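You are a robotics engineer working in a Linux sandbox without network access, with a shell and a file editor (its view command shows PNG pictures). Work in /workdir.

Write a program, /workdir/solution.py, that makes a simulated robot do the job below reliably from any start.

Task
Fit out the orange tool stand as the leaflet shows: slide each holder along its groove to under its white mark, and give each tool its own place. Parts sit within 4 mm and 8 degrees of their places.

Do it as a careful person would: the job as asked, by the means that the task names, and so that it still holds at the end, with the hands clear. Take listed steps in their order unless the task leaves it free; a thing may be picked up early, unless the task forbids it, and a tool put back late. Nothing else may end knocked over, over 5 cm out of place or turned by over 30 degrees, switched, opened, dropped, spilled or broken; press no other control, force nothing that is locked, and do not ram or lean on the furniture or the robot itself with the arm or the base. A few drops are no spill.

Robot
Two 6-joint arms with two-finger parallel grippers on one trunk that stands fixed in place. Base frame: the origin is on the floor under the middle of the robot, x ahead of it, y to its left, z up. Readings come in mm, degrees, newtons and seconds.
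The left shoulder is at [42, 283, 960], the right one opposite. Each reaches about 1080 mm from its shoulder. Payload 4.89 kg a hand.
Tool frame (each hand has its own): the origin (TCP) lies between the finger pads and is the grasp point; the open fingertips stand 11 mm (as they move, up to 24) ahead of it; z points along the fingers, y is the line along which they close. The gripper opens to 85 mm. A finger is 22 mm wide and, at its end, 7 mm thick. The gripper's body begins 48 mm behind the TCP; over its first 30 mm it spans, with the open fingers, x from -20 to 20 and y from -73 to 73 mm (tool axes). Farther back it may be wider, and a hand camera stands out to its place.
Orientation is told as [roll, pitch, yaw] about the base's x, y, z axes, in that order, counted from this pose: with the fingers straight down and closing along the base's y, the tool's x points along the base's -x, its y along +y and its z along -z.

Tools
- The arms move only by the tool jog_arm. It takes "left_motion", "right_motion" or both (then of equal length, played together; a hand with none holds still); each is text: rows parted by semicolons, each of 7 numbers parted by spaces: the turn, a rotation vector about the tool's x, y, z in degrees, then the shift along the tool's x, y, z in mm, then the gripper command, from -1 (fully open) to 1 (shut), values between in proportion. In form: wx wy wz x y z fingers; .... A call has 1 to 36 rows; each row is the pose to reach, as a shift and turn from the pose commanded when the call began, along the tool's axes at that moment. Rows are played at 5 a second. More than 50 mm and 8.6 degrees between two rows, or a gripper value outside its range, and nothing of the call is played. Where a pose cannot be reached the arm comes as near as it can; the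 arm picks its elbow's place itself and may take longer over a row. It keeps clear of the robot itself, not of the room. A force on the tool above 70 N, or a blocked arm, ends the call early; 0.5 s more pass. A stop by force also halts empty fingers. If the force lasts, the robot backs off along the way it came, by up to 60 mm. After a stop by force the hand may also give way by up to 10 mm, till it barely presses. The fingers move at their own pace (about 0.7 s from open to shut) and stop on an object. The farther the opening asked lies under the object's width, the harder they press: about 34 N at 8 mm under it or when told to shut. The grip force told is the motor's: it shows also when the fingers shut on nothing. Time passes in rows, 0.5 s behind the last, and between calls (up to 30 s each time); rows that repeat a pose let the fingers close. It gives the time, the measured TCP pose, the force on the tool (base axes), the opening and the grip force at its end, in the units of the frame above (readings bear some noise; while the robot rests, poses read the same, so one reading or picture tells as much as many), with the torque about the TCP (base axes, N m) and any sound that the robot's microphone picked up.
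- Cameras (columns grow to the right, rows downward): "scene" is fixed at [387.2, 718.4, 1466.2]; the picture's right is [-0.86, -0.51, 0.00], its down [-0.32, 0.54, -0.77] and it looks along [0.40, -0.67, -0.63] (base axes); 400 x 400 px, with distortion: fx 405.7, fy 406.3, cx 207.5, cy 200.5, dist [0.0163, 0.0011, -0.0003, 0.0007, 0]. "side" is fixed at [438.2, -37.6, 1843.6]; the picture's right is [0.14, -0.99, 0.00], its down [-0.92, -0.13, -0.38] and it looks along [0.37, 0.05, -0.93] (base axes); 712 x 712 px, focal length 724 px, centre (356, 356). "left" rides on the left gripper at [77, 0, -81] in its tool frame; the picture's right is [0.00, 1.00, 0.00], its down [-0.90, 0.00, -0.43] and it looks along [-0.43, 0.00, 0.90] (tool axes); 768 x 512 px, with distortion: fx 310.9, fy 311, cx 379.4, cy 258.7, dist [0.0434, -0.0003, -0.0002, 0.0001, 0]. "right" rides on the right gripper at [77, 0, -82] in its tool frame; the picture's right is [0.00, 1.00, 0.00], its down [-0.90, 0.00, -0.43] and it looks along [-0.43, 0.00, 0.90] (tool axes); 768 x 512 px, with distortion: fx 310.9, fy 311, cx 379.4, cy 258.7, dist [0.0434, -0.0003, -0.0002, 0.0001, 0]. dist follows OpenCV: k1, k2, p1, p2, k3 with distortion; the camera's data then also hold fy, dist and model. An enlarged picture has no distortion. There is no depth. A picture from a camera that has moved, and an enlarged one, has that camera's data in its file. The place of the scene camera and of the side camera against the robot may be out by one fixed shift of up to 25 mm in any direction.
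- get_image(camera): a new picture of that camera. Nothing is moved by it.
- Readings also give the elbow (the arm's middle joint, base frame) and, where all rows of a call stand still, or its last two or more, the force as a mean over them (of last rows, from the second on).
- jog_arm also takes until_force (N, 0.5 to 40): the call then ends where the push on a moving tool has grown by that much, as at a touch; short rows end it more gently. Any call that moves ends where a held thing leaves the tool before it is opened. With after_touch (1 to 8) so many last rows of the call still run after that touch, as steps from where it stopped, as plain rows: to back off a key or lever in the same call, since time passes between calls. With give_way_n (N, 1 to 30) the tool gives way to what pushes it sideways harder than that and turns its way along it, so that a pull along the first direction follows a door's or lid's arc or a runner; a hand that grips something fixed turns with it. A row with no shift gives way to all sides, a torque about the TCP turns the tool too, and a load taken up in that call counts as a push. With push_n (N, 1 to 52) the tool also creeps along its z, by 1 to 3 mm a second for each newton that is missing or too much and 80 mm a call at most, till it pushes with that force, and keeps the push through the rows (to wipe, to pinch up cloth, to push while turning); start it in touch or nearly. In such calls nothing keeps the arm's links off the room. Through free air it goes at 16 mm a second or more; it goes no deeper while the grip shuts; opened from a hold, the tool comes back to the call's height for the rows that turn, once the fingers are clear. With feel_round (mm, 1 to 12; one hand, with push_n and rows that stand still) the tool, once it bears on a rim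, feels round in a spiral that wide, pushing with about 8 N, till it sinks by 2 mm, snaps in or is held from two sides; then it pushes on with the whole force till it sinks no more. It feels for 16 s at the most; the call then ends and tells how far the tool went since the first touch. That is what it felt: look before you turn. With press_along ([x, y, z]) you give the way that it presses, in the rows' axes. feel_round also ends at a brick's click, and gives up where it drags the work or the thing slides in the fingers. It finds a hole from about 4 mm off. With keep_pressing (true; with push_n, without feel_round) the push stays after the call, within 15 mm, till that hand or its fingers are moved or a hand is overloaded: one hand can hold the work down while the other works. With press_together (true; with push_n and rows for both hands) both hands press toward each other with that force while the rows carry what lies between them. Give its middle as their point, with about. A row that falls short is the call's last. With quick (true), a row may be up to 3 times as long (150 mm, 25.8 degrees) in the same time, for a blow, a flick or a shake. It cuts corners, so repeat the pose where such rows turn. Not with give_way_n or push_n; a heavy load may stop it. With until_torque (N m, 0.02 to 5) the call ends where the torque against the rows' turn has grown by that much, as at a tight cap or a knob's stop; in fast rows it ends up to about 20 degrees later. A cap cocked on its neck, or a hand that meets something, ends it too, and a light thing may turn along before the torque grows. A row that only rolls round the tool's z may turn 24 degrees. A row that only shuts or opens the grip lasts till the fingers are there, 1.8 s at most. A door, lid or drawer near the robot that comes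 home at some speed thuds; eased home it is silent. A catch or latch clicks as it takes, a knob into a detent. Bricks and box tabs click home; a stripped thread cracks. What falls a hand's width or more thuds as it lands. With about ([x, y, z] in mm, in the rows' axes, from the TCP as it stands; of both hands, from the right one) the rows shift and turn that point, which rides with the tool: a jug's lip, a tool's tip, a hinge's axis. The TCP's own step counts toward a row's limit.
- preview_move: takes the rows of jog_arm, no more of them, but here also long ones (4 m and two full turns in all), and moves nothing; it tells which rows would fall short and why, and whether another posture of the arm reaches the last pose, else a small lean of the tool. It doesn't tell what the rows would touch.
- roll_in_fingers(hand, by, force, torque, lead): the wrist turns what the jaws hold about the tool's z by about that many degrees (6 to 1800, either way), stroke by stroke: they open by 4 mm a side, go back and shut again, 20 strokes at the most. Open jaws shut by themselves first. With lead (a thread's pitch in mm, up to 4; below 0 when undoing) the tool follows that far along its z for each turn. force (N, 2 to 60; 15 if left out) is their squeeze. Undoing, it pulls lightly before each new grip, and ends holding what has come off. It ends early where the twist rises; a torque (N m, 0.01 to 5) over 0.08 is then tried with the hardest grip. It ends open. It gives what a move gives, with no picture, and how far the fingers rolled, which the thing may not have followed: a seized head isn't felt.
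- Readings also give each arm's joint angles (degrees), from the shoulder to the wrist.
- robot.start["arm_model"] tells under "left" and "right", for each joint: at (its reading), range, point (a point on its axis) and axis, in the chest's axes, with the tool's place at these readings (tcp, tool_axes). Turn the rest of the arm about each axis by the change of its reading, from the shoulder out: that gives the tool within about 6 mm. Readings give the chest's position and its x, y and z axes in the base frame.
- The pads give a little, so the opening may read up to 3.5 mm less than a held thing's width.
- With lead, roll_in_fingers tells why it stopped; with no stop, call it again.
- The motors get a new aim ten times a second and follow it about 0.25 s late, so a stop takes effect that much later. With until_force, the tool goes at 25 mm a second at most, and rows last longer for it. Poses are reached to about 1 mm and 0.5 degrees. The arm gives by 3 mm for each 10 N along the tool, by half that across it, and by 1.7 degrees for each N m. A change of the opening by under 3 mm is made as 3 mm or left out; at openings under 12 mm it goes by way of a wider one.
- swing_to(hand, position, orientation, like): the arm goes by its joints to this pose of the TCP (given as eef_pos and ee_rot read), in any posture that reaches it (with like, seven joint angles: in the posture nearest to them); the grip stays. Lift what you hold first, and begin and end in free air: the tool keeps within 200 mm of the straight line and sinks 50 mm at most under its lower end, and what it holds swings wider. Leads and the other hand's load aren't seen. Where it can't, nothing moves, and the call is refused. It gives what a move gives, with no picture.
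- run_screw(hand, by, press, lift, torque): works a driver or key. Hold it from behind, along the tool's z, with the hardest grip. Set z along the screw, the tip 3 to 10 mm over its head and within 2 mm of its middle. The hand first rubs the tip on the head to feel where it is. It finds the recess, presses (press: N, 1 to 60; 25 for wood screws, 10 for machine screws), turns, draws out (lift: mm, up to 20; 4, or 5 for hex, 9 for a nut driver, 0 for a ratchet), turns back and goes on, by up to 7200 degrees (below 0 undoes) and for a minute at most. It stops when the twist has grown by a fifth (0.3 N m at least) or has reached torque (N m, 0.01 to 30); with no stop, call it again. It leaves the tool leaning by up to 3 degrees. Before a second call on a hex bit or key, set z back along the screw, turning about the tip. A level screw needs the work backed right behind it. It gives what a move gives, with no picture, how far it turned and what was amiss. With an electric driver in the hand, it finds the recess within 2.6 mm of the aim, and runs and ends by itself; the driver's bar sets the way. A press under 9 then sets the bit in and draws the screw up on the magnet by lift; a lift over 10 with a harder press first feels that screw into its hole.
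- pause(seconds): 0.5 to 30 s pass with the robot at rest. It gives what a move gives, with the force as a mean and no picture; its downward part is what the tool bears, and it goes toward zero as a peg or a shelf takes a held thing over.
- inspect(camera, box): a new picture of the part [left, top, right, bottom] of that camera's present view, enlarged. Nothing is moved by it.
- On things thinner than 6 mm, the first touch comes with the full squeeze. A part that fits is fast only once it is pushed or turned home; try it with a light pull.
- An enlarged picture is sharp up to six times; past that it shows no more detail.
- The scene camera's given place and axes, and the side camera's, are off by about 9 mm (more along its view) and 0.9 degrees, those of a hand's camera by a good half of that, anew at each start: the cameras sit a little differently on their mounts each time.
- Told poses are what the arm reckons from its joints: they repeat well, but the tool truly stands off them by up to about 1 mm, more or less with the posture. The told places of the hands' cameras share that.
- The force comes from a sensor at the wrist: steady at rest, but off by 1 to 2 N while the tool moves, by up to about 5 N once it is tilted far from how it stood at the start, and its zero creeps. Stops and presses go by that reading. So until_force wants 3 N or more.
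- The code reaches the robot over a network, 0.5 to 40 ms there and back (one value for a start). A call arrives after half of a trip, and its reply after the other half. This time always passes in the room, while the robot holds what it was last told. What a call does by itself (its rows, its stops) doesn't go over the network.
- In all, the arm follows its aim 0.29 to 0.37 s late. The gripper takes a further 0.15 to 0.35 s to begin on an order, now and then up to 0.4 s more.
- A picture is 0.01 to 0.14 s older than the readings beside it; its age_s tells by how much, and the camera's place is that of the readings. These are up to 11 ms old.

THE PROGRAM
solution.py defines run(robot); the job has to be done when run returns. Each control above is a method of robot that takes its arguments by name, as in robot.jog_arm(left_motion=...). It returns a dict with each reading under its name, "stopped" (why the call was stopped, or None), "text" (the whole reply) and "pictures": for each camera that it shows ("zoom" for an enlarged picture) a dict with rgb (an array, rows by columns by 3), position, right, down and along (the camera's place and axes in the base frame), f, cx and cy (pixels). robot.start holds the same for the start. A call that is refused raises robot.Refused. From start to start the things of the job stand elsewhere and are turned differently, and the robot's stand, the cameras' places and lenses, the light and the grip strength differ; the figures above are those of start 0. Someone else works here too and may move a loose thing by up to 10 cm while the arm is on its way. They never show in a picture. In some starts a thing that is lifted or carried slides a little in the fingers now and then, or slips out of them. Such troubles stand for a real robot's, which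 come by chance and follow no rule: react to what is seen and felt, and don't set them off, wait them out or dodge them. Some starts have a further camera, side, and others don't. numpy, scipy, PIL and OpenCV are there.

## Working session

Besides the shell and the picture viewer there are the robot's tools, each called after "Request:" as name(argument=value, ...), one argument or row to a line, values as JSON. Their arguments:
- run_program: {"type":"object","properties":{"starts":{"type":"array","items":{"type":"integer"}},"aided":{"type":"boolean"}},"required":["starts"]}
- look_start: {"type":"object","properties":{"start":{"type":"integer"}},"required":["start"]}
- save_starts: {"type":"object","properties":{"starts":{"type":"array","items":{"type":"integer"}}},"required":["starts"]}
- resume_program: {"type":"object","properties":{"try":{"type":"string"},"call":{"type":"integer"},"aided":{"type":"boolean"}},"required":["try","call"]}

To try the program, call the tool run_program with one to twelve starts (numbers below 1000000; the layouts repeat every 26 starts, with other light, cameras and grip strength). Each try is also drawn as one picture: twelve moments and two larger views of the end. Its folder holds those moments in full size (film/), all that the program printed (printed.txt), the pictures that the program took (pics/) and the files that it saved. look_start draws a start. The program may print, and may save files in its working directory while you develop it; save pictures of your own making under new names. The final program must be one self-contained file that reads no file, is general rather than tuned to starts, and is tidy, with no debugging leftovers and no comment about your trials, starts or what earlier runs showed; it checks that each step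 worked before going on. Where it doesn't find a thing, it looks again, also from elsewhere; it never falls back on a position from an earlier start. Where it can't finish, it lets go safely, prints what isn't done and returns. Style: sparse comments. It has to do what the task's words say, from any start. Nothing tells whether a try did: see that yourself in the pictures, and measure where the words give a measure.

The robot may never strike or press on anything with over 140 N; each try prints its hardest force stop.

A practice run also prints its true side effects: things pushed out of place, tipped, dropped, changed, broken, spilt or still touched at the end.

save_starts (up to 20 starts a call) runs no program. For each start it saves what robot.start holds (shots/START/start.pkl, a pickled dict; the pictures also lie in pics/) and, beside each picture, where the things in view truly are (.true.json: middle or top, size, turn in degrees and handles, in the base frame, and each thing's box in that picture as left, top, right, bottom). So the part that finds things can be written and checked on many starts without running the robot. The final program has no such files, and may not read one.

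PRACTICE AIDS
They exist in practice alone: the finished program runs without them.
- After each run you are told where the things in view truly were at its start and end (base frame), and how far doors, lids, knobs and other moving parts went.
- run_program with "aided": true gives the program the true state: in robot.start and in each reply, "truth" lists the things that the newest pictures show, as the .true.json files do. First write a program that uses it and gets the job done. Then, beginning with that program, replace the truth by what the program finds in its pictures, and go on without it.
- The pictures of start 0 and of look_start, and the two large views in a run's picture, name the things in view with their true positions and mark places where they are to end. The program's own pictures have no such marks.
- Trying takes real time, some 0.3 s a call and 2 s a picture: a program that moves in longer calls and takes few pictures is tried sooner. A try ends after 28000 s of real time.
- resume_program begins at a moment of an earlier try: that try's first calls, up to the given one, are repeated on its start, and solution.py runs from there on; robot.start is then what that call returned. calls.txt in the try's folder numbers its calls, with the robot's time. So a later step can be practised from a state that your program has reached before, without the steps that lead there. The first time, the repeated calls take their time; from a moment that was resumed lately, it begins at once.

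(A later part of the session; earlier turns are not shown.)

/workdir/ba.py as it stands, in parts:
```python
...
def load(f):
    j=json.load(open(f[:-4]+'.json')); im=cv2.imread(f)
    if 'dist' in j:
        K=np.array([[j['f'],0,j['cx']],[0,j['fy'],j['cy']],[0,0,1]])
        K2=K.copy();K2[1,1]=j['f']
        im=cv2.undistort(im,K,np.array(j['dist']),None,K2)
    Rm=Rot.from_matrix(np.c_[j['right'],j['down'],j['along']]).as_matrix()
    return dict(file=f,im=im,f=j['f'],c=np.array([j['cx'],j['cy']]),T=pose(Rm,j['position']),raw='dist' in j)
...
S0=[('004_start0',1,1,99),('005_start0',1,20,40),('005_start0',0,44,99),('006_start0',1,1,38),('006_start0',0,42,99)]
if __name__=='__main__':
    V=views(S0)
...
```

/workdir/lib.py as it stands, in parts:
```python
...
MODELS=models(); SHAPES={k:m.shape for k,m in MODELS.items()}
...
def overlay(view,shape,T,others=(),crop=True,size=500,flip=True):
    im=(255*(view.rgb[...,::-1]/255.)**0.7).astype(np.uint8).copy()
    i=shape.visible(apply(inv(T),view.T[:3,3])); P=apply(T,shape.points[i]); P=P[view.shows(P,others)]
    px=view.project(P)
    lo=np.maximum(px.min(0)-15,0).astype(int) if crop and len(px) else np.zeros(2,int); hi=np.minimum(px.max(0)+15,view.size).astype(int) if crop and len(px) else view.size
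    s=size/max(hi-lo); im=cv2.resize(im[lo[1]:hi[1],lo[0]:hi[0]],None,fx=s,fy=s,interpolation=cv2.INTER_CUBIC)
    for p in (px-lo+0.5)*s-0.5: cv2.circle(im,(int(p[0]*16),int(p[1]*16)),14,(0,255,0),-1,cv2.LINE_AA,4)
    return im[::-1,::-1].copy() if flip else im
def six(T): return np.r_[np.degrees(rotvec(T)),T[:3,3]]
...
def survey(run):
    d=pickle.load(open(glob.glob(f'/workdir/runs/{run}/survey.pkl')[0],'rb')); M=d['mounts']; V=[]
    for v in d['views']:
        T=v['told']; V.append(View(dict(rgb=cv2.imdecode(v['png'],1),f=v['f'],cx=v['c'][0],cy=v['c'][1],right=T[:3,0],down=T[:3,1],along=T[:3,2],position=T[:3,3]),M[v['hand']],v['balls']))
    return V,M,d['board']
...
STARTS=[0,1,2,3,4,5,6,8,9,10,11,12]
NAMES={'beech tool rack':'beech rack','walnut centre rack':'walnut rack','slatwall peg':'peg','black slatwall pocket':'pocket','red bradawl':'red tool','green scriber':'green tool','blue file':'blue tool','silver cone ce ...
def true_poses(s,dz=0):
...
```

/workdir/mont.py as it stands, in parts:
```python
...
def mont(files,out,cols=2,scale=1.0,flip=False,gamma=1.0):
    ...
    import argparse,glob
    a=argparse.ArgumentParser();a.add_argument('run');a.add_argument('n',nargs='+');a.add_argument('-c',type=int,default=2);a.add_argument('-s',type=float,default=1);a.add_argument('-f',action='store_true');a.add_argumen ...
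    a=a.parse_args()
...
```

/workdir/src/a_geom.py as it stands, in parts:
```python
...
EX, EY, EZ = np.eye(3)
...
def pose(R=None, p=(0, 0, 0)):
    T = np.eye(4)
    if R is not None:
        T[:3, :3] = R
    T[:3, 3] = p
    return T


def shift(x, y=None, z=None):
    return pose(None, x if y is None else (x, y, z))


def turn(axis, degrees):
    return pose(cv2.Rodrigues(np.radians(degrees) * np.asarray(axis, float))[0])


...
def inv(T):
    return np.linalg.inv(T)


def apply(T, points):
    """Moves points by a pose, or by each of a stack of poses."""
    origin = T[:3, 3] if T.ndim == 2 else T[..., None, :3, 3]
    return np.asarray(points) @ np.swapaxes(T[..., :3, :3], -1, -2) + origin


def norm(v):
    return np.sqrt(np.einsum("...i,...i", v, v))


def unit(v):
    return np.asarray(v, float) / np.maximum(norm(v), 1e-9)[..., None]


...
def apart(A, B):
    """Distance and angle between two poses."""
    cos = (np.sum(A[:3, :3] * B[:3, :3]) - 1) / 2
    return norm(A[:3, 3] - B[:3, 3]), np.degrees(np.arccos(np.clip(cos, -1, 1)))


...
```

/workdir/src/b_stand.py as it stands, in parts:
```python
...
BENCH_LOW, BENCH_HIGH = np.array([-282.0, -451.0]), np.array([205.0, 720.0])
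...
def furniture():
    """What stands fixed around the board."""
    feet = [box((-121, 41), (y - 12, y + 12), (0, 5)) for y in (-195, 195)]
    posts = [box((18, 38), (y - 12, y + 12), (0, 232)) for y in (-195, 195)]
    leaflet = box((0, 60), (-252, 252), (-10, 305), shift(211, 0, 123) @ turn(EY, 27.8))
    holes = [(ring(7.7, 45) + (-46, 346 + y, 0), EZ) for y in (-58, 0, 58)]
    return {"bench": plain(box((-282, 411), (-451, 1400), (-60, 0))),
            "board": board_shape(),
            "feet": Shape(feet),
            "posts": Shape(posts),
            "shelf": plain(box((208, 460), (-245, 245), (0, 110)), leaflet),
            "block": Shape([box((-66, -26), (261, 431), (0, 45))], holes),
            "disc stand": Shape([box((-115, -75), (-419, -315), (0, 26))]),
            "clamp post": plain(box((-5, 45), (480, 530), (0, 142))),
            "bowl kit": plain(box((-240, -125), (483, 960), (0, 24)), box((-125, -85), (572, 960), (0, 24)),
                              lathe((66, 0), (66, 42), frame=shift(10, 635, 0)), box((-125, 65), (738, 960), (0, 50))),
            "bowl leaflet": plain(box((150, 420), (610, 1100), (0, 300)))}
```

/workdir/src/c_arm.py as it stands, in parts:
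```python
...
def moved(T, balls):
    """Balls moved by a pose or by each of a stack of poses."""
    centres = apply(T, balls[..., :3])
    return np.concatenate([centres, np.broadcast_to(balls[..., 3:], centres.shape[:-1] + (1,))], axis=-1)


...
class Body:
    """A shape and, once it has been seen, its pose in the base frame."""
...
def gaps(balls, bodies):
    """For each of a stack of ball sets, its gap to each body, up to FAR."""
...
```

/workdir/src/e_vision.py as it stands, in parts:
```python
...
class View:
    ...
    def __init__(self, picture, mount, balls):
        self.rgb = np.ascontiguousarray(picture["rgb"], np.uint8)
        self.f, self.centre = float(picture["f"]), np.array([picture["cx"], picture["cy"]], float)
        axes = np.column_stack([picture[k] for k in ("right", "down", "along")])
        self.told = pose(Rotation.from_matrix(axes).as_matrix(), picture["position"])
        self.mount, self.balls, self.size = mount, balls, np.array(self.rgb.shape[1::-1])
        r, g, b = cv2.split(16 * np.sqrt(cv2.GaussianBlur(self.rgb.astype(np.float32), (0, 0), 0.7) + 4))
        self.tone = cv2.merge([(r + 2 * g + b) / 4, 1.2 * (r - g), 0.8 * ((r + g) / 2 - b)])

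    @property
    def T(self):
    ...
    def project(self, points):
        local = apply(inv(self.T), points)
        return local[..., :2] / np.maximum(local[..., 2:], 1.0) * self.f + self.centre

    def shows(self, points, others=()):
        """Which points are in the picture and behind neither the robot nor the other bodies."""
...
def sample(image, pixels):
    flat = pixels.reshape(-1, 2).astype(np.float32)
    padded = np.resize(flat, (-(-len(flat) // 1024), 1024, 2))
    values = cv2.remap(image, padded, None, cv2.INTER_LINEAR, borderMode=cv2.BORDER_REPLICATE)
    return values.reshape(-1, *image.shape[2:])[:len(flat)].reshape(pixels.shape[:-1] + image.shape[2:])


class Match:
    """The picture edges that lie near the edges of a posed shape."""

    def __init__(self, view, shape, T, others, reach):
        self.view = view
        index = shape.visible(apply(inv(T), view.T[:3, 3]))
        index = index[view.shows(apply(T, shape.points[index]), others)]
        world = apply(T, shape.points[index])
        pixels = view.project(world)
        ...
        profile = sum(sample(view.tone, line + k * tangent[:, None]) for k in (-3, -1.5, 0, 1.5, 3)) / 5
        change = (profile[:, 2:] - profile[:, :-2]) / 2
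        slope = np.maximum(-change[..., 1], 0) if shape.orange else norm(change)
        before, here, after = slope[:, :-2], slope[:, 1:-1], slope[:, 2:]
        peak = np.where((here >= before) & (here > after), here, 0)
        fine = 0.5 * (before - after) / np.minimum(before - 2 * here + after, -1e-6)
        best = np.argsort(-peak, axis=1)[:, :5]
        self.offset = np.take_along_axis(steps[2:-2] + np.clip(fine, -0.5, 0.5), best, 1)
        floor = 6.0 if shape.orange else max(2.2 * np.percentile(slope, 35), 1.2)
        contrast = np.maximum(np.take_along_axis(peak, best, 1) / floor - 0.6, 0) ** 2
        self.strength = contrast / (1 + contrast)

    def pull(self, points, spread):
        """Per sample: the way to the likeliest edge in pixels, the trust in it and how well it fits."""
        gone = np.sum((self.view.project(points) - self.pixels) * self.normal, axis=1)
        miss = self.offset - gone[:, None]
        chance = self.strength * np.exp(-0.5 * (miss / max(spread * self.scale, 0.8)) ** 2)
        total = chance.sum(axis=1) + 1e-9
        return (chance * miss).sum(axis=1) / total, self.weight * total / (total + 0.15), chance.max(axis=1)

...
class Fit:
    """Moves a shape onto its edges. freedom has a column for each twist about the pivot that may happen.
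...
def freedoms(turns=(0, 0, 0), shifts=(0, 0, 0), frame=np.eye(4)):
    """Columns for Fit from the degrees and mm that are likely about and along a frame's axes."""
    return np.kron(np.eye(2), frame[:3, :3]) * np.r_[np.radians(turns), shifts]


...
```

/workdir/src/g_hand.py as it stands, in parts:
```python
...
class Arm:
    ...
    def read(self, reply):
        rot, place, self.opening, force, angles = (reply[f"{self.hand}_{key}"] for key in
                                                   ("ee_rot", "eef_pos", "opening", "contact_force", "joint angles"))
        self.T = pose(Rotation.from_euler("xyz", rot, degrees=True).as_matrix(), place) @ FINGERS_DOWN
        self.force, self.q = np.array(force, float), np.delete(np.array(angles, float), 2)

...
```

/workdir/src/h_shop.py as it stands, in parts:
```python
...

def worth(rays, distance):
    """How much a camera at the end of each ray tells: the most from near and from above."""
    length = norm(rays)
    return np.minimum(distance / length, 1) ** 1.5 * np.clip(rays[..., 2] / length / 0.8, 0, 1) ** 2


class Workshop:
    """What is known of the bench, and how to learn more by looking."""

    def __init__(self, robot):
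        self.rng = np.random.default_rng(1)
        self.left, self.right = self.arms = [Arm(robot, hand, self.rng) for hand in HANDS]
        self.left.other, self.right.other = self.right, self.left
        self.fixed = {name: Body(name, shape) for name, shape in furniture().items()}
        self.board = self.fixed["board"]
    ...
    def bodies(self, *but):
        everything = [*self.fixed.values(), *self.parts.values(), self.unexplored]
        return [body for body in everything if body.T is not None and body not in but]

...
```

```bash
cd /workdir && cat > src/f_search.py <<'E'


# ---------------------------------------------------------------- finding the parts

def worth(rays, distance):
    """How much a camera at the end of each ray tells: the most from near and from above."""
    length = norm(rays)
    return np.minimum(distance / length, 1) ** 1.5 * np.clip(rays[..., 2] / length / 0.8, 0, 1) ** 2


def bell(values, mean, spread):
    return np.exp(-0.5 * np.sum(((values - mean) / spread) ** 2, axis=-1)) / np.prod(spread)


class Search:
    """Looks for parts that rest at the cells, which are points on the bench."""

    def __init__(self, views, cells, bench, screens):
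        self.cells, self.screens, self.views, self.tints, self.grains, weights = cells, screens, [], [], [], []
        for view in views:
            weight = view.shows(cells + 25 * EZ, screens) * worth(view.T[:3, 3] - cells, 200)
            bare = bench[view.shows(bench, screens)]
            if len(bare) < 8 or not weight.any():
                continue
            r, g, b = cv2.split(np.log(cv2.GaussianBlur(view.rgb.astype(np.float32), (0, 0), 1) + 8))
            tint = cv2.merge([g, r - g, g - b])
            dx, dy = (cv2.Sobel(view.tone, -1, *order) for order in ((1, 0), (0, 1)))
            xx, yy, xy = (np.sum(a * b, axis=2) for a, b in ((dx, dx), (dy, dy), (dx, dy)))
            grain = cv2.merge([xx - yy, 2 * xy]) / (xx + yy + 9 * np.median(xx + yy) + 30)[..., None]
            self.views.append(view)
            self.tints.append(tint - np.median(sample(tint, view.project(bare)), axis=0))
            self.grains.append(cv2.GaussianBlur(grain, (0, 0), 1.6))
            weights.append(weight)
        weights = np.reshape(weights, (-1, len(cells)))
        self.cover = weights.sum(axis=0)
        weights *= weights > 0.3 * weights.max(axis=0, initial=0)
        self.weights = weights / (weights.sum(axis=0) + 0.02)

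    def colour(self, model, cells, points):
        """How well the pictures show the model's paint at points, which have a row for each of the cells."""
        score = np.zeros(points.shape[:-2])
        for view, tint, weight in zip(self.views, self.tints, self.weights[:, cells]):
            seen = sample(tint, view.project(points[weight > 0]))
            mine = bell(seen, *model.paint)
            share = (mine / (mine + bell(seen, (-0.1, 0.005, 0), (0.3, 0.035, 0.045)) + 10)).mean(axis=-1)
            score[weight > 0] += weight[weight > 0, None] * share
        return score

    def edges(self, model, cells, poses):
        """How well the pictures show the model's outline, for each of the cells and each of the poses there."""
        score = np.zeros((len(cells), len(poses)))
        points, along = model.outlines
        for view, grain, weight in zip(self.views, self.grains, self.weights[:, cells]):
            back, mine = inv(view.T), np.flatnonzero(weight)
            rays = unit(view.T[:3, 3] - self.cells[cells[mine]])
            places = apply(back, self.cells[cells[mine]]).astype(np.float32)
            for k, T in enumerate(poses if len(mine) else ()):
                side = np.argmax(rays @ T[:3, :3] @ DIRECTIONS.T, axis=1)
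                R = (back[:3, :3] @ T[:3, :3]).T.astype(np.float32)
                local = (points @ R + (back[:3, :3] @ T[:3, 3]).astype(np.float32))[side] + places[:, None]
                flat, tangent = local[..., :2] / local[..., 2:], (along @ R)[side]
                u, v = np.moveaxis(tangent[..., :2] - flat * tangent[..., 2:], -1, 0)
                seen = sample(grain, flat * view.f + view.centre)
                fit = (seen[..., 0] * (v * v - u * u) - seen[..., 1] * 2 * u * v) / (u * u + v * v + 1e-6)
                score[mine, k] += weight[mine] * fit.mean(axis=1)
        return score

    def guesses(self, model, rest, count):
        """The likeliest poses for one way of resting, apart from each other."""
        def turned(n):
            same = model.round and abs(rest[2, 2]) > 0.99
            return np.array([turn(EZ, 360 * k / n) @ rest for k in range(1 if same else n)])

        def colour(cells, poses):
            return self.colour(model, cells, self.cells[cells, None, None] + apply(poses, model.core))

        cells = np.arange(len(self.cells))
        cells = np.argsort(-colour(cells, turned(6)).max(axis=1))[:max(len(cells) // 12, 400)]
        poses = turned(int(np.clip(model.shape.radius, 36, 60)))
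        score = self.edges(model, cells, poses) * (0.15 + colour(cells, poses))
        found = []
        for _ in range(count):
            i, k = np.unravel_index(np.argmax(score), score.shape)
            if score[i, k] > 0:
                found.append((score[i, k], shift(self.cells[cells[i]]) @ poses[k]))
            near = norm(self.cells[cells] - self.cells[cells[i]]) < 15
            score[np.ix_(near, model.round | (poses[:, 0, :3] @ poses[k, 0, :3] > 0.85))] = 0
        return found

    def judge(self, model, T, others, loose=False):
        """Fits the model near a pose. Returns a score from 0 to 1 and the fitted pose."""
        cell = np.argmin(norm(self.cells - apply(T, model.core).mean(axis=0)))
        views = [self.views[i] for i in np.argsort(-self.weights[:, cell])[:5] if self.weights[i, cell] > 0]
        fit = Fit(views, model.shape, T, freedoms((4 * loose, 4 * loose, 6), (5, 5, 2)), others)
        colour = self.colour(model, [cell], apply(fit.T, model.core)[None, None])[0, 0]
        return fit.agreement * (0.2 + 0.8 * colour), fit.T

    def find(self, model, others, fallen=False):
        """Scores and poses of the best matches that are clear of the other bodies."""
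        found = []
        for rest in model.rests if fallen else model.rests[:1]:
            found += [(score, T, rest is not model.rests[0]) for score, T in self.guesses(model, rest, 12)]
        found = [guess for guess in sorted(found, key=lambda guess: -guess[0]) if not overlaps(model, guess[1], others, 6)]
        found = [self.judge(model, T, others, loose) for _, T, loose in found[:10 if fallen else 6]]
        return sorted((match for match in found if not overlaps(model, match[1], others, 6)), key=lambda match: -match[0])


def overlaps(model, T, bodies, depth):
    return gaps(moved(T, model.balls)[None], [body for body in bodies if body.name != "disc stand"]).min() < -depth
E
python3 - <<'E'
s=open('/workdir/src/h_shop.py').read()
a=s.index('def worth'); b=s.index('class Workshop')
open('/workdir/src/h_shop.py','w').write(s[:a]+s[b:])
E
cat > t3.py <<'E'
exec(open('/workdir/lib.py').read())
def setup(s):
    V,M,B=survey(f'010_start{s}')
    fixed={n:Body(n,sh,B) for n,sh in furniture().items()}
    def grid(sp):
        x,y=np.meshgrid(np.arange(BENCH_LOW[0]+10,BENCH_HIGH[0],sp),np.arange(BENCH_LOW[1]+10,560,sp))
        return apply(B,np.c_[x.ravel(),y.ravel(),0*x.ravel()])
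    return V,M,B,fixed,grid
if __name__=='__main__':
  for s in map(int,sys.argv[1:]):
    V,M,B,fixed,grid=setup(s)
    t=time.time()
    S=Search(V,grid(4.5),grid(25),[fixed[n] for n in ('board','block','posts','clamp post','shelf')])
    t0=time.time()-t
    tp=true_poses(s); others=list(fixed.values()); out=[]
    for n,m in MODELS.items():
        r=S.find(m,others)
        row=[]
        for sc,T in r[:4]:
            e=min([(norm(apply(T,m.shape.middle)-apply(T2,m.shape.middle))+ (0 if m.round else 0.3*min(apart(T@Sy,T2)[1] for Sy in m.symmetries))) for n2,T2 in tp if n2==n] or [999])
            row.append(f'{sc:.2f}'+('*' if e<5 else '~' if e<25 else ''))
        out.append(n.split()[0]+' '+' '.join(row))
        k=0
        for sc,T in r:
            if k<(2 if n=='peg' else 1) and not overlaps(m,T,others,6): others.append(Body(n,m.shape,T)); k+=1
    print(s,f'{t0:.1f} {time.time()-t:.1f}s',' | '.join(out))
E
python3 t3.py 0 1 & python3 t3.py 2 3; wait
```

```text
Traceback (most recent call last):
  File "/workdir/t3.py", line 17, in <module>
    r=S.find(m,others)
  File "/workdir/src/f_search.py", line 104, in find
    found = [self.judge(model, T, others, loose) for _, T, loose in found[:10 if fallen else 6]]
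             ~~~~~~~~~~^^^^^^^^^^^^^^^^^^^^^^^^^
  File "/workdir/src/f_search.py", line 95, in judge
    colour = self.colour(model, [cell], apply(fit.T, model.core)[None, None])[0, 0]
             ~~~~~~~~~~~^^^^^^^^^^^^^^^^^^^^^^^^^^^^^^^^^^^^^^^^^^^^^^^^^^^^^
  File "/workdir/src/f_search.py", line 43, in colour
    seen = sample(tint, view.project(points[weight > 0]))
  File "/workdir/src/e_vision.py", line 48, in sample
    values = cv2.remap(image, padded, None, cv2.INTER_LINEAR, borderMode=cv2.BORDER_REPLICATE)
cv2.error: OpenCV(4.12.0) /io/opencv/modules/imgproc/src/imgwarp.cpp:1703: error: (-215:Assertion failed) !_map1.empty() in function 'remap'

Traceback (most recent call last):
  File "/workdir/t3.py", line 17, in <module>
    r=S.find(m,others)
  File "/workdir/src/f_search.py", line 104, in find
    found = [self.judge(model, T, others, loose) for _, T, loose in found[:10 if fallen else 6]]
             ~~~~~~~~~~^^^^^^^^^^^^^^^^^^^^^^^^^
  File "/workdir/src/f_search.py", line 95, in judge
    colour = self.colour(model, [cell], apply(fit.T, model.core)[None, None])[0, 0]
             ~~~~~~~~~~~^^^^^^^^^^^^^^^^^^^^^^^^^^^^^^^^^^^^^^^^^^^^^^^^^^^^^
  File "/workdir/src/f_search.py", line 43, in colour
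    seen = sample(tint, view.project(points[weight > 0]))
  File "/workdir/src/e_vision.py", line 48, in sample
    values = cv2.remap(image, padded, None, cv2.INTER_LINEAR, borderMode=cv2.BORDER_REPLICATE)
cv2.error: OpenCV(4.12.0) /io/opencv/modules/imgproc/src/imgwarp.cpp:1703: error: (-215:Assertion failed) !_map1.empty() in function 'remap'
```

```bash
cd /workdir && sed -i 's|padded = np.resize(flat, (-(-len(flat) // 1024), 1024, 2))|padded = np.resize(flat, (len(flat) // 1024 + 1, 1024, 2))|' src/e_vision.py && export OMP_NUM_THREADS=1 OPENBLAS_NUM_THREADS=1; python3 t3.py 0 1 4 5 9 10 & python3 t3.py 2 3 6 8 11 12; wait
```

```text
0 1.2 19.7s red 0.28 0.22 0.22~ 0.21 | green 0.34~ 0.33* 0.33~ 0.32 | blue 0.33 0.30~ 0.30 0.29* | tape 0.45* 0.12~ 0.12~ 0.11~ | disc 0.42* 0.27 0.15 0.14 | gold 0.38* 0.05 0.04 0.04~ | walnut 0.55* 0.29~ 0.28 0.25~ | pocket 0.41* 0.34~ 0.25~ 0.16 | beech 0.45* 0.32 0.24~ 0.23~ | cork 0.52* 0.52* 0.37 0.36 | black 0.51* 0.21 0.16 0.15 | silver 0.43* 0.15 0.15 0.13 | peg 0.30* 0.28* 0.16
1 1.0 17.2s red 0.41 0.33~ 0.33* 0.31 | green 0.42 0.39~ 0.38* 0.36~ | blue 0.43 0.39~ 0.38* 0.37~ | tape 0.52* 0.11~ 0.10~ 0.09~ | disc 0.44* 0.22* 0.18 0.17 | gold 0.06 0.05 0.05 0.05 | walnut 0.51* 0.33 0.28 0.28~ | pocket 0.41* 0.33~ 0.30 0.16 | beech 0.53* 0.26~ 0.25~ 0.23 | cork 0.42* 0.42* 0.36 0.36 | black 0.50* 0.21 0.18 0.15 | silver 0.49* 0.09 0.09 0.07 | peg 0.35* 0.31*
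4 1.4 22.2s red 0.42 0.32 0.32* 0.32~ | green 0.40 0.35~ 0.34 0.34* | blue 0.41 0.35~ 0.34* 0.33~ | tape 0.57* 0.13~ 0.12~ 0.11~ | disc 0.55* 0.20~ 0.07 0.07 | gold 0.41* 0.06 0.05 0.05 | walnut 0.49* 0.30~ 0.28 0.26 | pocket 0.46* 0.36~ 0.36 0.23 | beech 0.46* 0.27 0.26~ 0.23 | cork 0.43* 0.42* 0.36 0.32 | black 0.52* 0.30 0.16 0.02 | silver 0.37* 0.04 0.03 0.03 | peg 0.33* 0.28*
5 1.2 20.9s red 0.33* 0.31~ 0.30 0.30~ | green 0.34 0.34~ 0.33 0.32* | blue 0.38 0.32~ 0.29 0.27~ | tape 0.40* 0.09~ 0.06~ 0.06~ | disc 0.39* 0.16~ 0.11~ | gold 0.29* 0.03 0.03 0.03 | walnut 0.48* 0.37~ 0.32 0.28 | pocket 0.35* 0.33~ 0.29 0.22~ | beech 0.33* 0.24 0.21~ 0.19~ | cork 0.41* 0.41* 0.34 0.34 | black 0.49* 0.09 0.08 | silver 0.10 0.01 | peg 0.30* 0.28*
9 1.2 21.9s red 0.41 0.37* 0.34~ 0.32~ | green 0.40 0.31~ 0.30* 0.29~ | blue 0.40 0.31~ 0.31~ 0.31 | tape 0.44* 0.11~ 0.10~ 0.09~ | disc 0.41* 0.20~ 0.09~ | gold 0.40* 0.05 0.03 0.03 | walnut 0.46* 0.28 0.28~ 0.27 | pocket 0.31* 0.26 0.26~ 0.25~ | beech 0.44* 0.24~ 0.24~ 0.18 | cork 0.39* 0.39* 0.34 0.33 | black 0.48* 0.17 0.13 0.11 | silver 0.27* 0.14 0.10 0.09 | peg 0.30* 0.23* 0.16
10 1.0 21.4s red 0.39 0.29 0.28* 0.27~ | green 0.35 0.30~ 0.28* 0.28~ | blue 0.38 0.34~ 0.34* 0.33~ | tape 0.36* 0.11~ 0.11~ 0.10~ | disc 0.25* 0.22* 0.12~ 0.11~ | gold 0.06 0.06 0.04 0.03 | walnut 0.45* 0.32~ 0.28 0.28~ | pocket 0.26* 0.26~ 0.21 0.19 | beech 0.45* 0.28 0.25~ 0.24 | cork 0.36~ 0.34* 0.34* 0.31 | black 0.42* 0.21 0.09 0.07 | silver 0.23* 0.17 0.09 0.06 | peg 0.26* 0.24*
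2 1.2 19.6s red 0.36 0.35* 0.33~ 0.30~ | green 0.34 0.31* 0.29~ 0.27~ | blue 0.36 0.30* 0.30~ 0.29 | tape 0.40* 0.11~ 0.10~ 0.09~ | disc 0.34* 0.14~ 0.09 0.09 | gold 0.43* 0.04 0.04 0.03 | walnut 0.42* 0.34 0.30~ 0.27~ | pocket 0.24~ 0.24* 0.24~ 0.22 | beech 0.44* 0.33 0.23 0.23~ | cork 0.38* 0.38* 0.33 0.33 | black 0.25* 0.24 0.19 0.13 | silver 0.30* 0.17 0.15 0.07 | peg 0.25* 0.20* 0.19
3 1.1 20.3s red 0.32 0.24 0.23~ 0.22* | green 0.39 0.31 0.30~ 0.29~ | blue 0.40 0.35~ 0.32* 0.32 | tape 0.41* 0.12~ 0.11~ 0.11~ | disc 0.30* 0.15 0.08~ 0.08 | gold 0.36* 0.04 0.03 | walnut 0.46* 0.28~ 0.26 0.24~ | pocket 0.26* 0.26 0.22~ 0.18~ | beech 0.37* 0.28~ 0.26~ 0.19~ | cork 0.33* 0.33* 0.31 0.30 | black 0.46* 0.22 0.20 0.16 | silver 0.19* 0.12 0.11 0.09 | peg 0.23* 0.23* 0.16 0.13
6 1.4 22.9s red 0.36 0.31 0.30~ 0.24~ | green 0.34 0.29 0.26~ 0.25* | blue 0.37 0.31 0.28~ 0.26* | tape 0.57* 0.13~ 0.13~ 0.11~ | disc 0.45* 0.17~ 0.13~ 0.10~ | gold 0.26* 0.03 0.03 0.03 | walnut 0.35* 0.28 0.25~ 0.24 | pocket 0.37* 0.29~ 0.27 0.26~ | beech 0.30* 0.25~ 0.24~ 0.23 | cork 0.42* 0.42* 0.32 0.32 | black 0.43* 0.09 0.09 | silver 0.24* 0.11 | peg 0.29* 0.24* 0.19
8 1.3 22.8s red 0.40 0.31* 0.30~ 0.28 | green 0.40 0.37* 0.34 0.33~ | blue 0.35 0.35* 0.32~ 0.31~ | tape 0.48* 0.12~ 0.11~ 0.10~ | disc 0.39* | gold 0.49* 0.05 0.04 0.04 | walnut 0.51* 0.36~ 0.34~ 0.22 | pocket 0.25* 0.17 | beech 0.45* 0.27~ 0.27 0.26~ | cork 0.31 0.30* 0.30* 0.29~ | black 0.46* 0.15 0.13 0.12 | silver 0.21* 0.07 0.07 | peg 0.31* 0.27*
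11 1.1 20.2s red 0.39 0.38~ 0.37* 0.33 | green 0.28 0.28 0.26~ 0.26~ | blue 0.31~ 0.30* 0.30~ 0.30 | tape 0.55* 0.11~ 0.11~ 0.10~ | disc 0.43* 0.14~ 0.11~ 0.10~ | gold 0.20* 0.05 0.05 0.04 | walnut 0.47* 0.32 0.32~ 0.25 | pocket 0.40* 0.31~ 0.31~ 0.31 | beech 0.39* 0.22 0.20~ 0.18~ | cork 0.38* 0.38* 0.34 0.32 | black 0.41* 0.19 0.17 0.10 | silver 0.40* 0.15 0.11 0.09 | peg 0.31* 0.20 0.20*
12 1.1 19.7s red 0.40 0.38* 0.35 0.35~ | green 0.40 0.34* 0.32~ 0.32 | blue 0.40 0.36* 0.35~ 0.34~ | tape 0.49* 0.13~ 0.13~ 0.12~ | disc 0.47* 0.13~ 0.05 | gold 0.40* 0.06 0.04 0.04 | walnut 0.58* 0.28~ 0.27 0.27~ | pocket 0.43* 0.31~ 0.27 | beech 0.51* 0.29~ 0.28 0.27~ | cork 0.50* 0.50* 0.38 0.38 | black 0.57* 0.03 | silver 0.38* 0.12 0.10 0.03 | peg 0.39* 0.36* 0.19
```

```bash
cd /workdir && cat > t4.py <<'E'
exec(open('/workdir/t3.py').read().split("if __name__")[0])
ims=[]
for s,n in [(0,'red tool'),(1,'blue tool'),(2,'pocket'),(10,'cork block')]:
    V,M,B,fixed,grid=setup(s)
    S=Search(V,grid(4.5),grid(25),[fixed[n] for n in ('board','block','posts','clamp post','shelf')])
    m=MODELS[n]; r=S.find(m,list(fixed.values()))
    T2=[T for k,T in true_poses(s) if k==n][0]
    cell=np.argmin(norm(S.cells-T2[:3,3])); i=np.argsort(-S.weights[:,cell])[:2]
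    for j in i:
      for T in (r[0][1],T2): ims.append(overlay(S.views[j],m.shape,T,size=300))
mont(ims,'/tmp/m.png',4)
E
python3 t4.py
```

```text
(no output)
```

View /tmp/m.png

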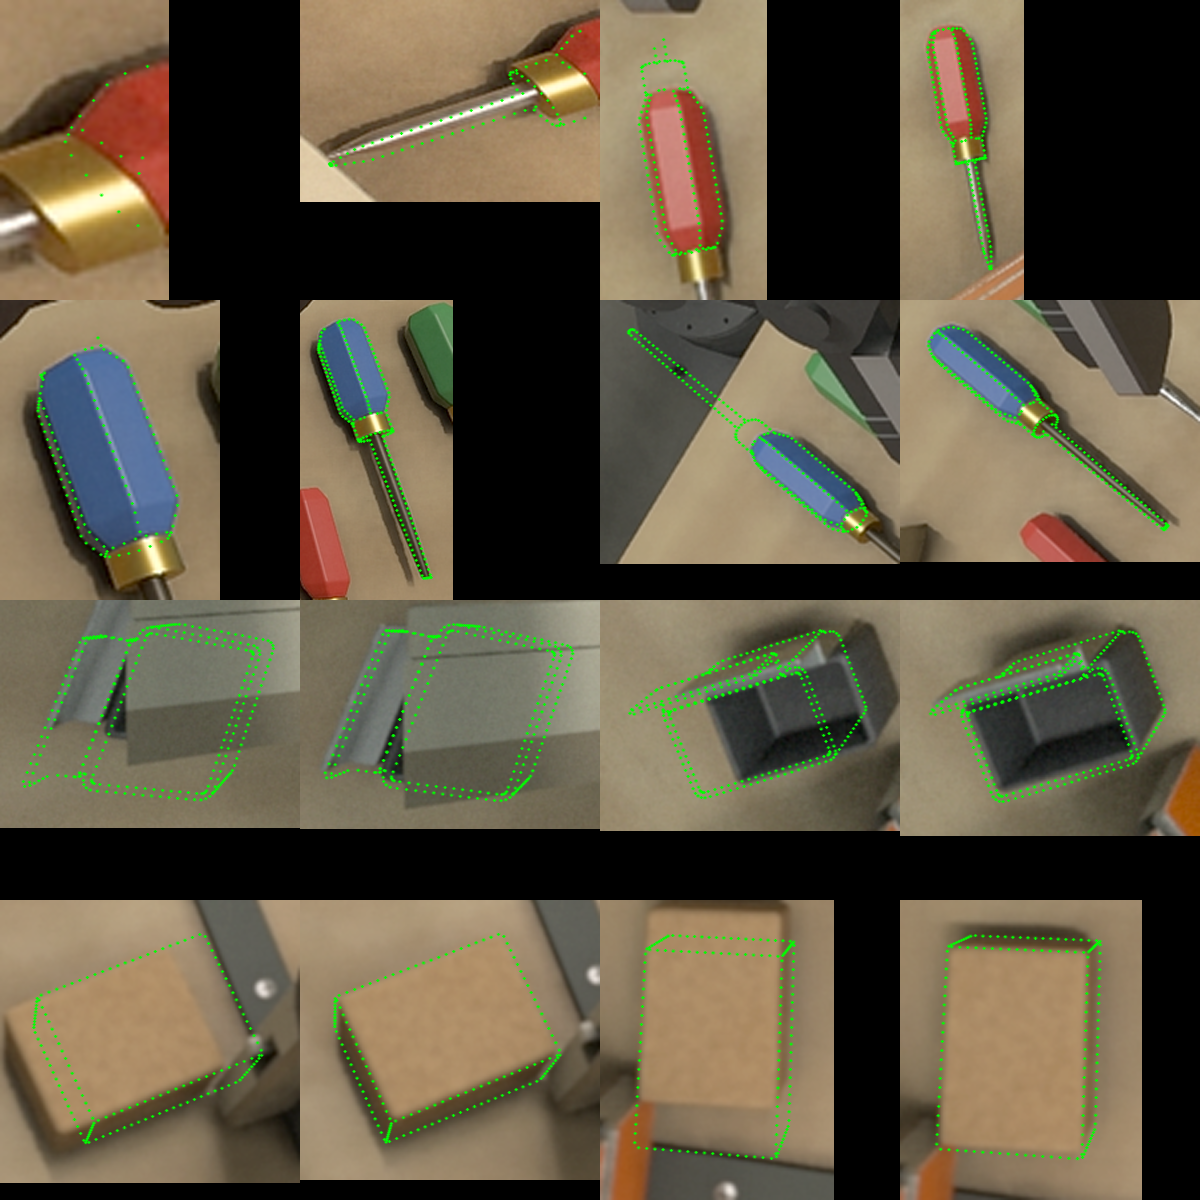

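```bash
cd /workdir && cat >> lib.py <<'E'
def support(view,shape,T,others=(),size=300,flip=True):
    im=(255*(view.rgb[...,::-1]/255.)**0.7).astype(np.uint8).copy()
    m=Match(view,shape,T,others,1.25)
    if len(m.index)<2: return np.zeros((size,size,3),np.uint8)
    c=m.pull(apply(T,m.points),0.5)[2]; px=m.pixels
    lo=np.maximum(px.min(0)-15,0).astype(int); hi=np.minimum(px.max(0)+15,view.size).astype(int)
    s=size/max(hi-lo); im=cv2.resize(im[lo[1]:hi[1],lo[0]:hi[0]],None,fx=s,fy=s,interpolation=cv2.INTER_CUBIC)
    for p,k in zip((px-lo+0.5)*s-0.5,c): cv2.circle(im,(int(p[0]*16),int(p[1]*16)),20,(0,int(255*min(1,1.5*k)),int(255*min(1,2-2*k))),-1,cv2.LINE_AA,4)
    if flip: im=im[::-1,::-1].copy()
    cv2.putText(im,f'{m.weight@c/m.weight.sum():.2f} {m.weight.sum():.0f}',(3,14),0,0.5,(255,255,0),1)
    return im
E
cat > t4.py <<'E'
exec(open('/workdir/t3.py').read().split("if __name__")[0])
ims=[]
for s,n in [(1,'blue tool'),(4,'red tool')]:
    V,M,B,fixed,grid=setup(s)
    S=Search(V,grid(4.5),grid(25),[fixed[n] for n in ('board','block','posts','clamp post','shelf')])
    m=MODELS[n]; r=S.find(m,list(fixed.values()))
    T2=[T for k,T in true_poses(s) if k==n][0]
    sc,T3=S.judge(m,T2,list(fixed.values()))
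    cell=np.argmin(norm(S.cells-apply(T2,m.core).mean(0))); i=np.argsort(-S.weights[:,cell])[:5]
    print(r[0][0],sc,S.weights[i,cell],six(inv(T2)@T3))
    for T in (r[0][1],T3):
      for j in i: ims.append(support(S.views[j],m.shape,T,list(fixed.values()),size=260))
mont(ims,'/tmp/m.png',5)
E
python3 t4.py
```

```text
0.43305661571883447 0.37985120304958464 [0.23 0.23 0.21 0.21 0.11] [-0.    0.22 -0.   -0.04  0.94  0.77]
0.4161897618709321 0.32057412594345536 [0.19 0.18 0.15 0.13 0.09] [-0.    0.1  -0.   -0.02  1.49 -1.24]
```

View /tmp/m.png

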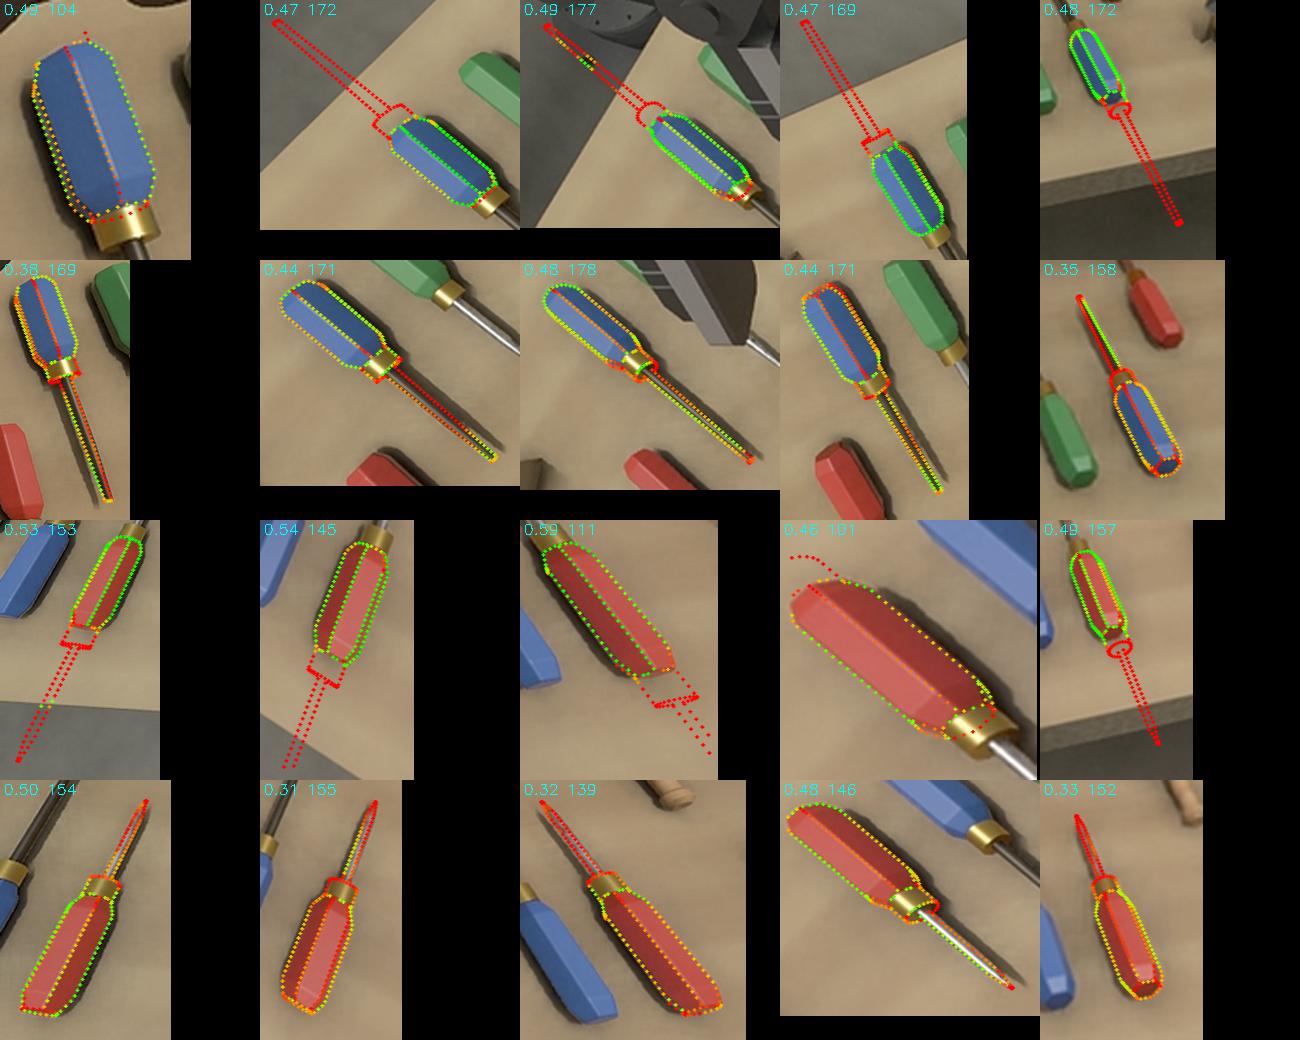

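```bash
cd /workdir && python3 - <<'E'
s=open('src/e_vision.py').read()
s=s.replace("""0.8 * ((r + g) / 2 - b)])
""","""0.8 * ((r + g) / 2 - b)])
        self.noise = np.median(norm(self.tone[2::4, ::4] - self.tone[:-2:4, ::4])) / 2
""")
s=s.replace("max(2.2 * np.percentile(slope, 35), 1.2)","max(NK * view.noise, NF)")
s=s.replace("class Match:","NK, NF = 1.5, 1.2\n\n\nclass Match:")
open('src/e_vision.py','w').write(s)
s=open('src/f_search.py').read()
s=s.replace('body.name != "disc stand"','body.name not in ("disc stand", "feet")')
open('src/f_search.py','w').write(s)
E
cat > t5.py <<'E'
exec(open('/workdir/t3.py').read().split("if __name__")[0])
import pickle
def err(m,n,T,tp): return min([(norm(apply(T,m.shape.middle)-apply(T2,m.shape.middle))+ (0 if m.round else 0.3*min(apart(T@Sy,T2)[1] for Sy in m.symmetries))) for n2,T2 in tp if n2==n] or [999])
if sys.argv[1]=='make':
  for s in map(int,sys.argv[2:]):
    V,M,B,fixed,grid=setup(s)
    S=Search(V,grid(4.5),grid(25),[fixed[n] for n in ('board','block','posts','clamp post','shelf')])
    print(s,np.round([v.noise for v in V],2))
    pickle.dump({n:S.guesses(m,m.rests[0],12) for n,m in MODELS.items()},open(f'/tmp/g{s}.pkl','wb'))
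E
export OMP_NUM_THREADS=1 OPENBLAS_NUM_THREADS=1; python3 t5.py make 0 1 4 5 9 10 & python3 t5.py make 2 3 6 8 11 12; wait
cat > t6.py <<'E'
sys_argv=__import__('sys').argv[:]; __import__('sys').argv[1:]=['x']
exec(open('/workdir/t5.py').read())
exec(sys_argv[1])
res={n:[] for n in MODELS}
for s in STARTS:
    V,M,B,fixed,grid=setup(s)
    S=Search(V,grid(4.5),grid(25),[fixed[n] for n in ('board','block','posts','clamp post','shelf')])
    G=pickle.load(open(f'/tmp/g{s}.pkl','rb')); tp=true_poses(s); others=list(fixed.values())
    for n,m in MODELS.items():
        S.guesses=lambda *a: G[n]
        r=S.find(m,others); e=[err(m,n,T,tp) for _,T in r]
        good=sorted([sc for (sc,_),x in zip(r,e) if x<5])+[]; bad=max([sc for (sc,_),x in zip(r,e) if x>=7]+[0])
        res[n].append(((good[-2] if len(good)>1 else 0) if n=='peg' else max(good+[0]),bad))
        k=0
        for sc,T in r:
            if k<(2 if n=='peg' else 1) and not overlaps(m,T,others,6): others.append(Body(n,m.shape,T)); k+=1
print(sys_argv[1])
for n,r in res.items(): print(f'{n:14s}',' '.join(f'{100*a:2.0f}/{100*b:2.0f}'+('!' if b>0.9*a else ' ') for a,b in r))
E
python3 t6.py "NK,NF=1.5,1.2" > /tmp/a & python3 t6.py "NK,NF=1.0,0.7" >/tmp/b; wait; cat /tmp/a /tmp/b
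```

```text
0 [0.92 1.04 0.92 0.81 0.82 0.76 0.8  1.05 0.96 1.05 0.9  1.1 ]
1 [0.71 0.64 0.59 0.55 0.58 0.42 0.52 0.64 0.53 0.52 0.64 0.63]
4 [0.67 0.52 0.77 0.57 0.53 0.49 0.6  0.5  0.5  0.5  0.55 0.57]
5 [0.94 0.55 0.95 0.79 0.86 0.77 0.88 0.6  0.61 0.58 0.55 0.56]
9 [1.08 0.56 1.09 1.01 0.97 1.11 1.05 0.52 0.51 0.49 0.51 0.64]
10 [0.93 0.56 0.95 0.84 0.86 0.83 0.94 0.42 0.55 0.53 0.54 0.47]
2 [0.71 0.87 0.83 0.6  0.67 0.63 0.66 0.82 0.84 1.08 1.07 0.85]
3 [0.92 0.57 0.79 0.77 0.75 0.81 0.96 0.42 0.52 0.57 0.59 0.52]
6 [1.01 0.52 0.97 0.8  0.83 0.88 0.85 0.54 0.45 0.55 0.51 0.53]
8 [0.7  0.68 0.72 0.63 0.63 0.58 0.63 0.68 0.77 0.72 0.66 0.69]
11 [1.4  1.05 1.31 1.27 1.24 1.07 1.1  1.08 1.11 1.06 1.09 0.99]
12 [0.81 0.74 0.72 0.74 0.79 0.63 0.74 0.68 0.66 0.71 0.69 0.75]
NK,NF=1.5,1.2
red tool       42/31  62/41  58/43  51/37  61/44  59/41  60/45  42/41! 65/47  58/44  56/42  62/43 
green tool     61/50  70/54  54/37  63/46  63/41  62/47  59/41  62/44  61/48  53/39  49/32  63/43 
blue tool      57/40  71/50  55/39  69/51  62/45  56/43  60/40  59/39  63/46  67/50  56/41  62/44 
tape           66/13  68/12  66/12  68/13  72/15  53/ 9  72/14  66/13  64/12  66/12  67/14  66/17 
disc           54/28  53/21  47/18  41/10  65/21  51/16  58/19  49/ 0  57/22  37/14  50/15  56/15 
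gold centre    57/ 6  39/13  54/ 6  59/ 5  58/ 7  42/ 5  47/ 8  61/ 5  57/ 6  43/ 8  37/ 6  50/ 7 
walnut rack    70/36  66/41  52/34  65/34  65/40  63/44  59/39  65/43  65/35  63/38  60/38  73/33 
pocket         65/40  64/36  54/33  50/32  70/43  62/42  63/38  43/26  56/36  56/30  59/44  71/35 
beech rack     63/37  71/35  61/38  63/31  67/33  61/28  65/32  68/33  61/32  64/33  58/23  72/34 
cork block     74/39  67/39  63/35  61/31  66/37  70/36  68/35  56/32  66/34  62/38  61/34  74/39 
black centre   71/24  72/26  40/33  67/24  72/35  68/10  67/15  64/19  66/23  60/27  55/22  75/ 3 
silver centre  63/15  62/13  46/19  36/13  55/ 4   0/13! 40/15  31/ 8  37/16  33/23  52/15  50/13 
peg            57/23  56/ 0  49/21  51/18  50/ 0  54/ 0  50/22  54/ 0  54/20  54/ 0  49/22  61/20 
NK,NF=1.0,0.7
red tool       43/32  62/42  58/45  52/37  62/45  60/41  60/46  43/42! 66/48  58/39  56/42  63/43 
green tool     61/50  70/56  54/38  63/47  63/41  62/47  60/42  62/45  62/49  54/40  50/32  63/44 
blue tool      57/41  71/50  55/40  69/51  63/43  56/44  61/41  59/40  64/47  68/50  56/41  63/45 
tape           66/15  68/13  66/13  68/15  72/15  54/10  72/15  66/15  64/13  66/12  67/15  66/17 
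disc           56/26  55/25  49/17  43/21  67/24  51/18  59/21  52/ 0  60/24  40/18  52/17  58/18 
gold centre    58/ 7  40/14  55/ 7  61/ 6  59/ 9  43/ 6  48/ 9  63/ 8  59/ 7  44/10  38/ 8  51/ 8 
walnut rack    71/38  67/43  53/41  66/36  66/44  64/47  60/41  66/46  66/39  64/40  61/41  74/38 
pocket         66/41  65/37  55/35  51/33  73/44  64/42  63/39  43/26  57/37  56/32  60/45  72/37 
beech rack     64/40  72/34  62/41  64/33  68/39  63/31  66/36  69/35  63/35  65/36  61/25  73/35 
cork block     76/43  70/43  67/39  64/35  69/42  73/39  70/39  57/37  69/37  64/41  64/37  76/43 
black centre   72/27  74/39  41/33  68/25  74/37  70/14  68/17  66/28  68/29  62/30  56/34  76/15 
silver centre  66/20  65/15  48/23  37/17  58/12   0/16! 44/17  32/15  43/19  36/25  54/18  52/22 
peg            59/26  57/ 0  51/25  52/21  52/ 0  54/ 0  51/23  55/ 0  57/25  56/ 0  51/24  62/20 
```

```bash
cd /workdir && sed -i 's/max(NK \* view.noise, NF)/max(1.5 * view.noise, 1.2)/; /^NK, NF/,+2d' src/e_vision.py && sed -i "s/\[(1,'blue tool'),(4,'red tool')\]/[(8,'red tool'),(0,'red tool')]/" t4.py && python3 t4.py
```

```text
0.41895679511180145 0.5000467534823972 [0.16 0.14 0.12 0.11 0.1 ] [ 0.   -0.17  0.   -1.16  0.36  1.76]
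0.41965284881191445 0.42175834584525224 [0.27 0.21 0.11 0.11 0.11] [ 0.   -0.01  0.   -1.42  0.46  1.46]
```

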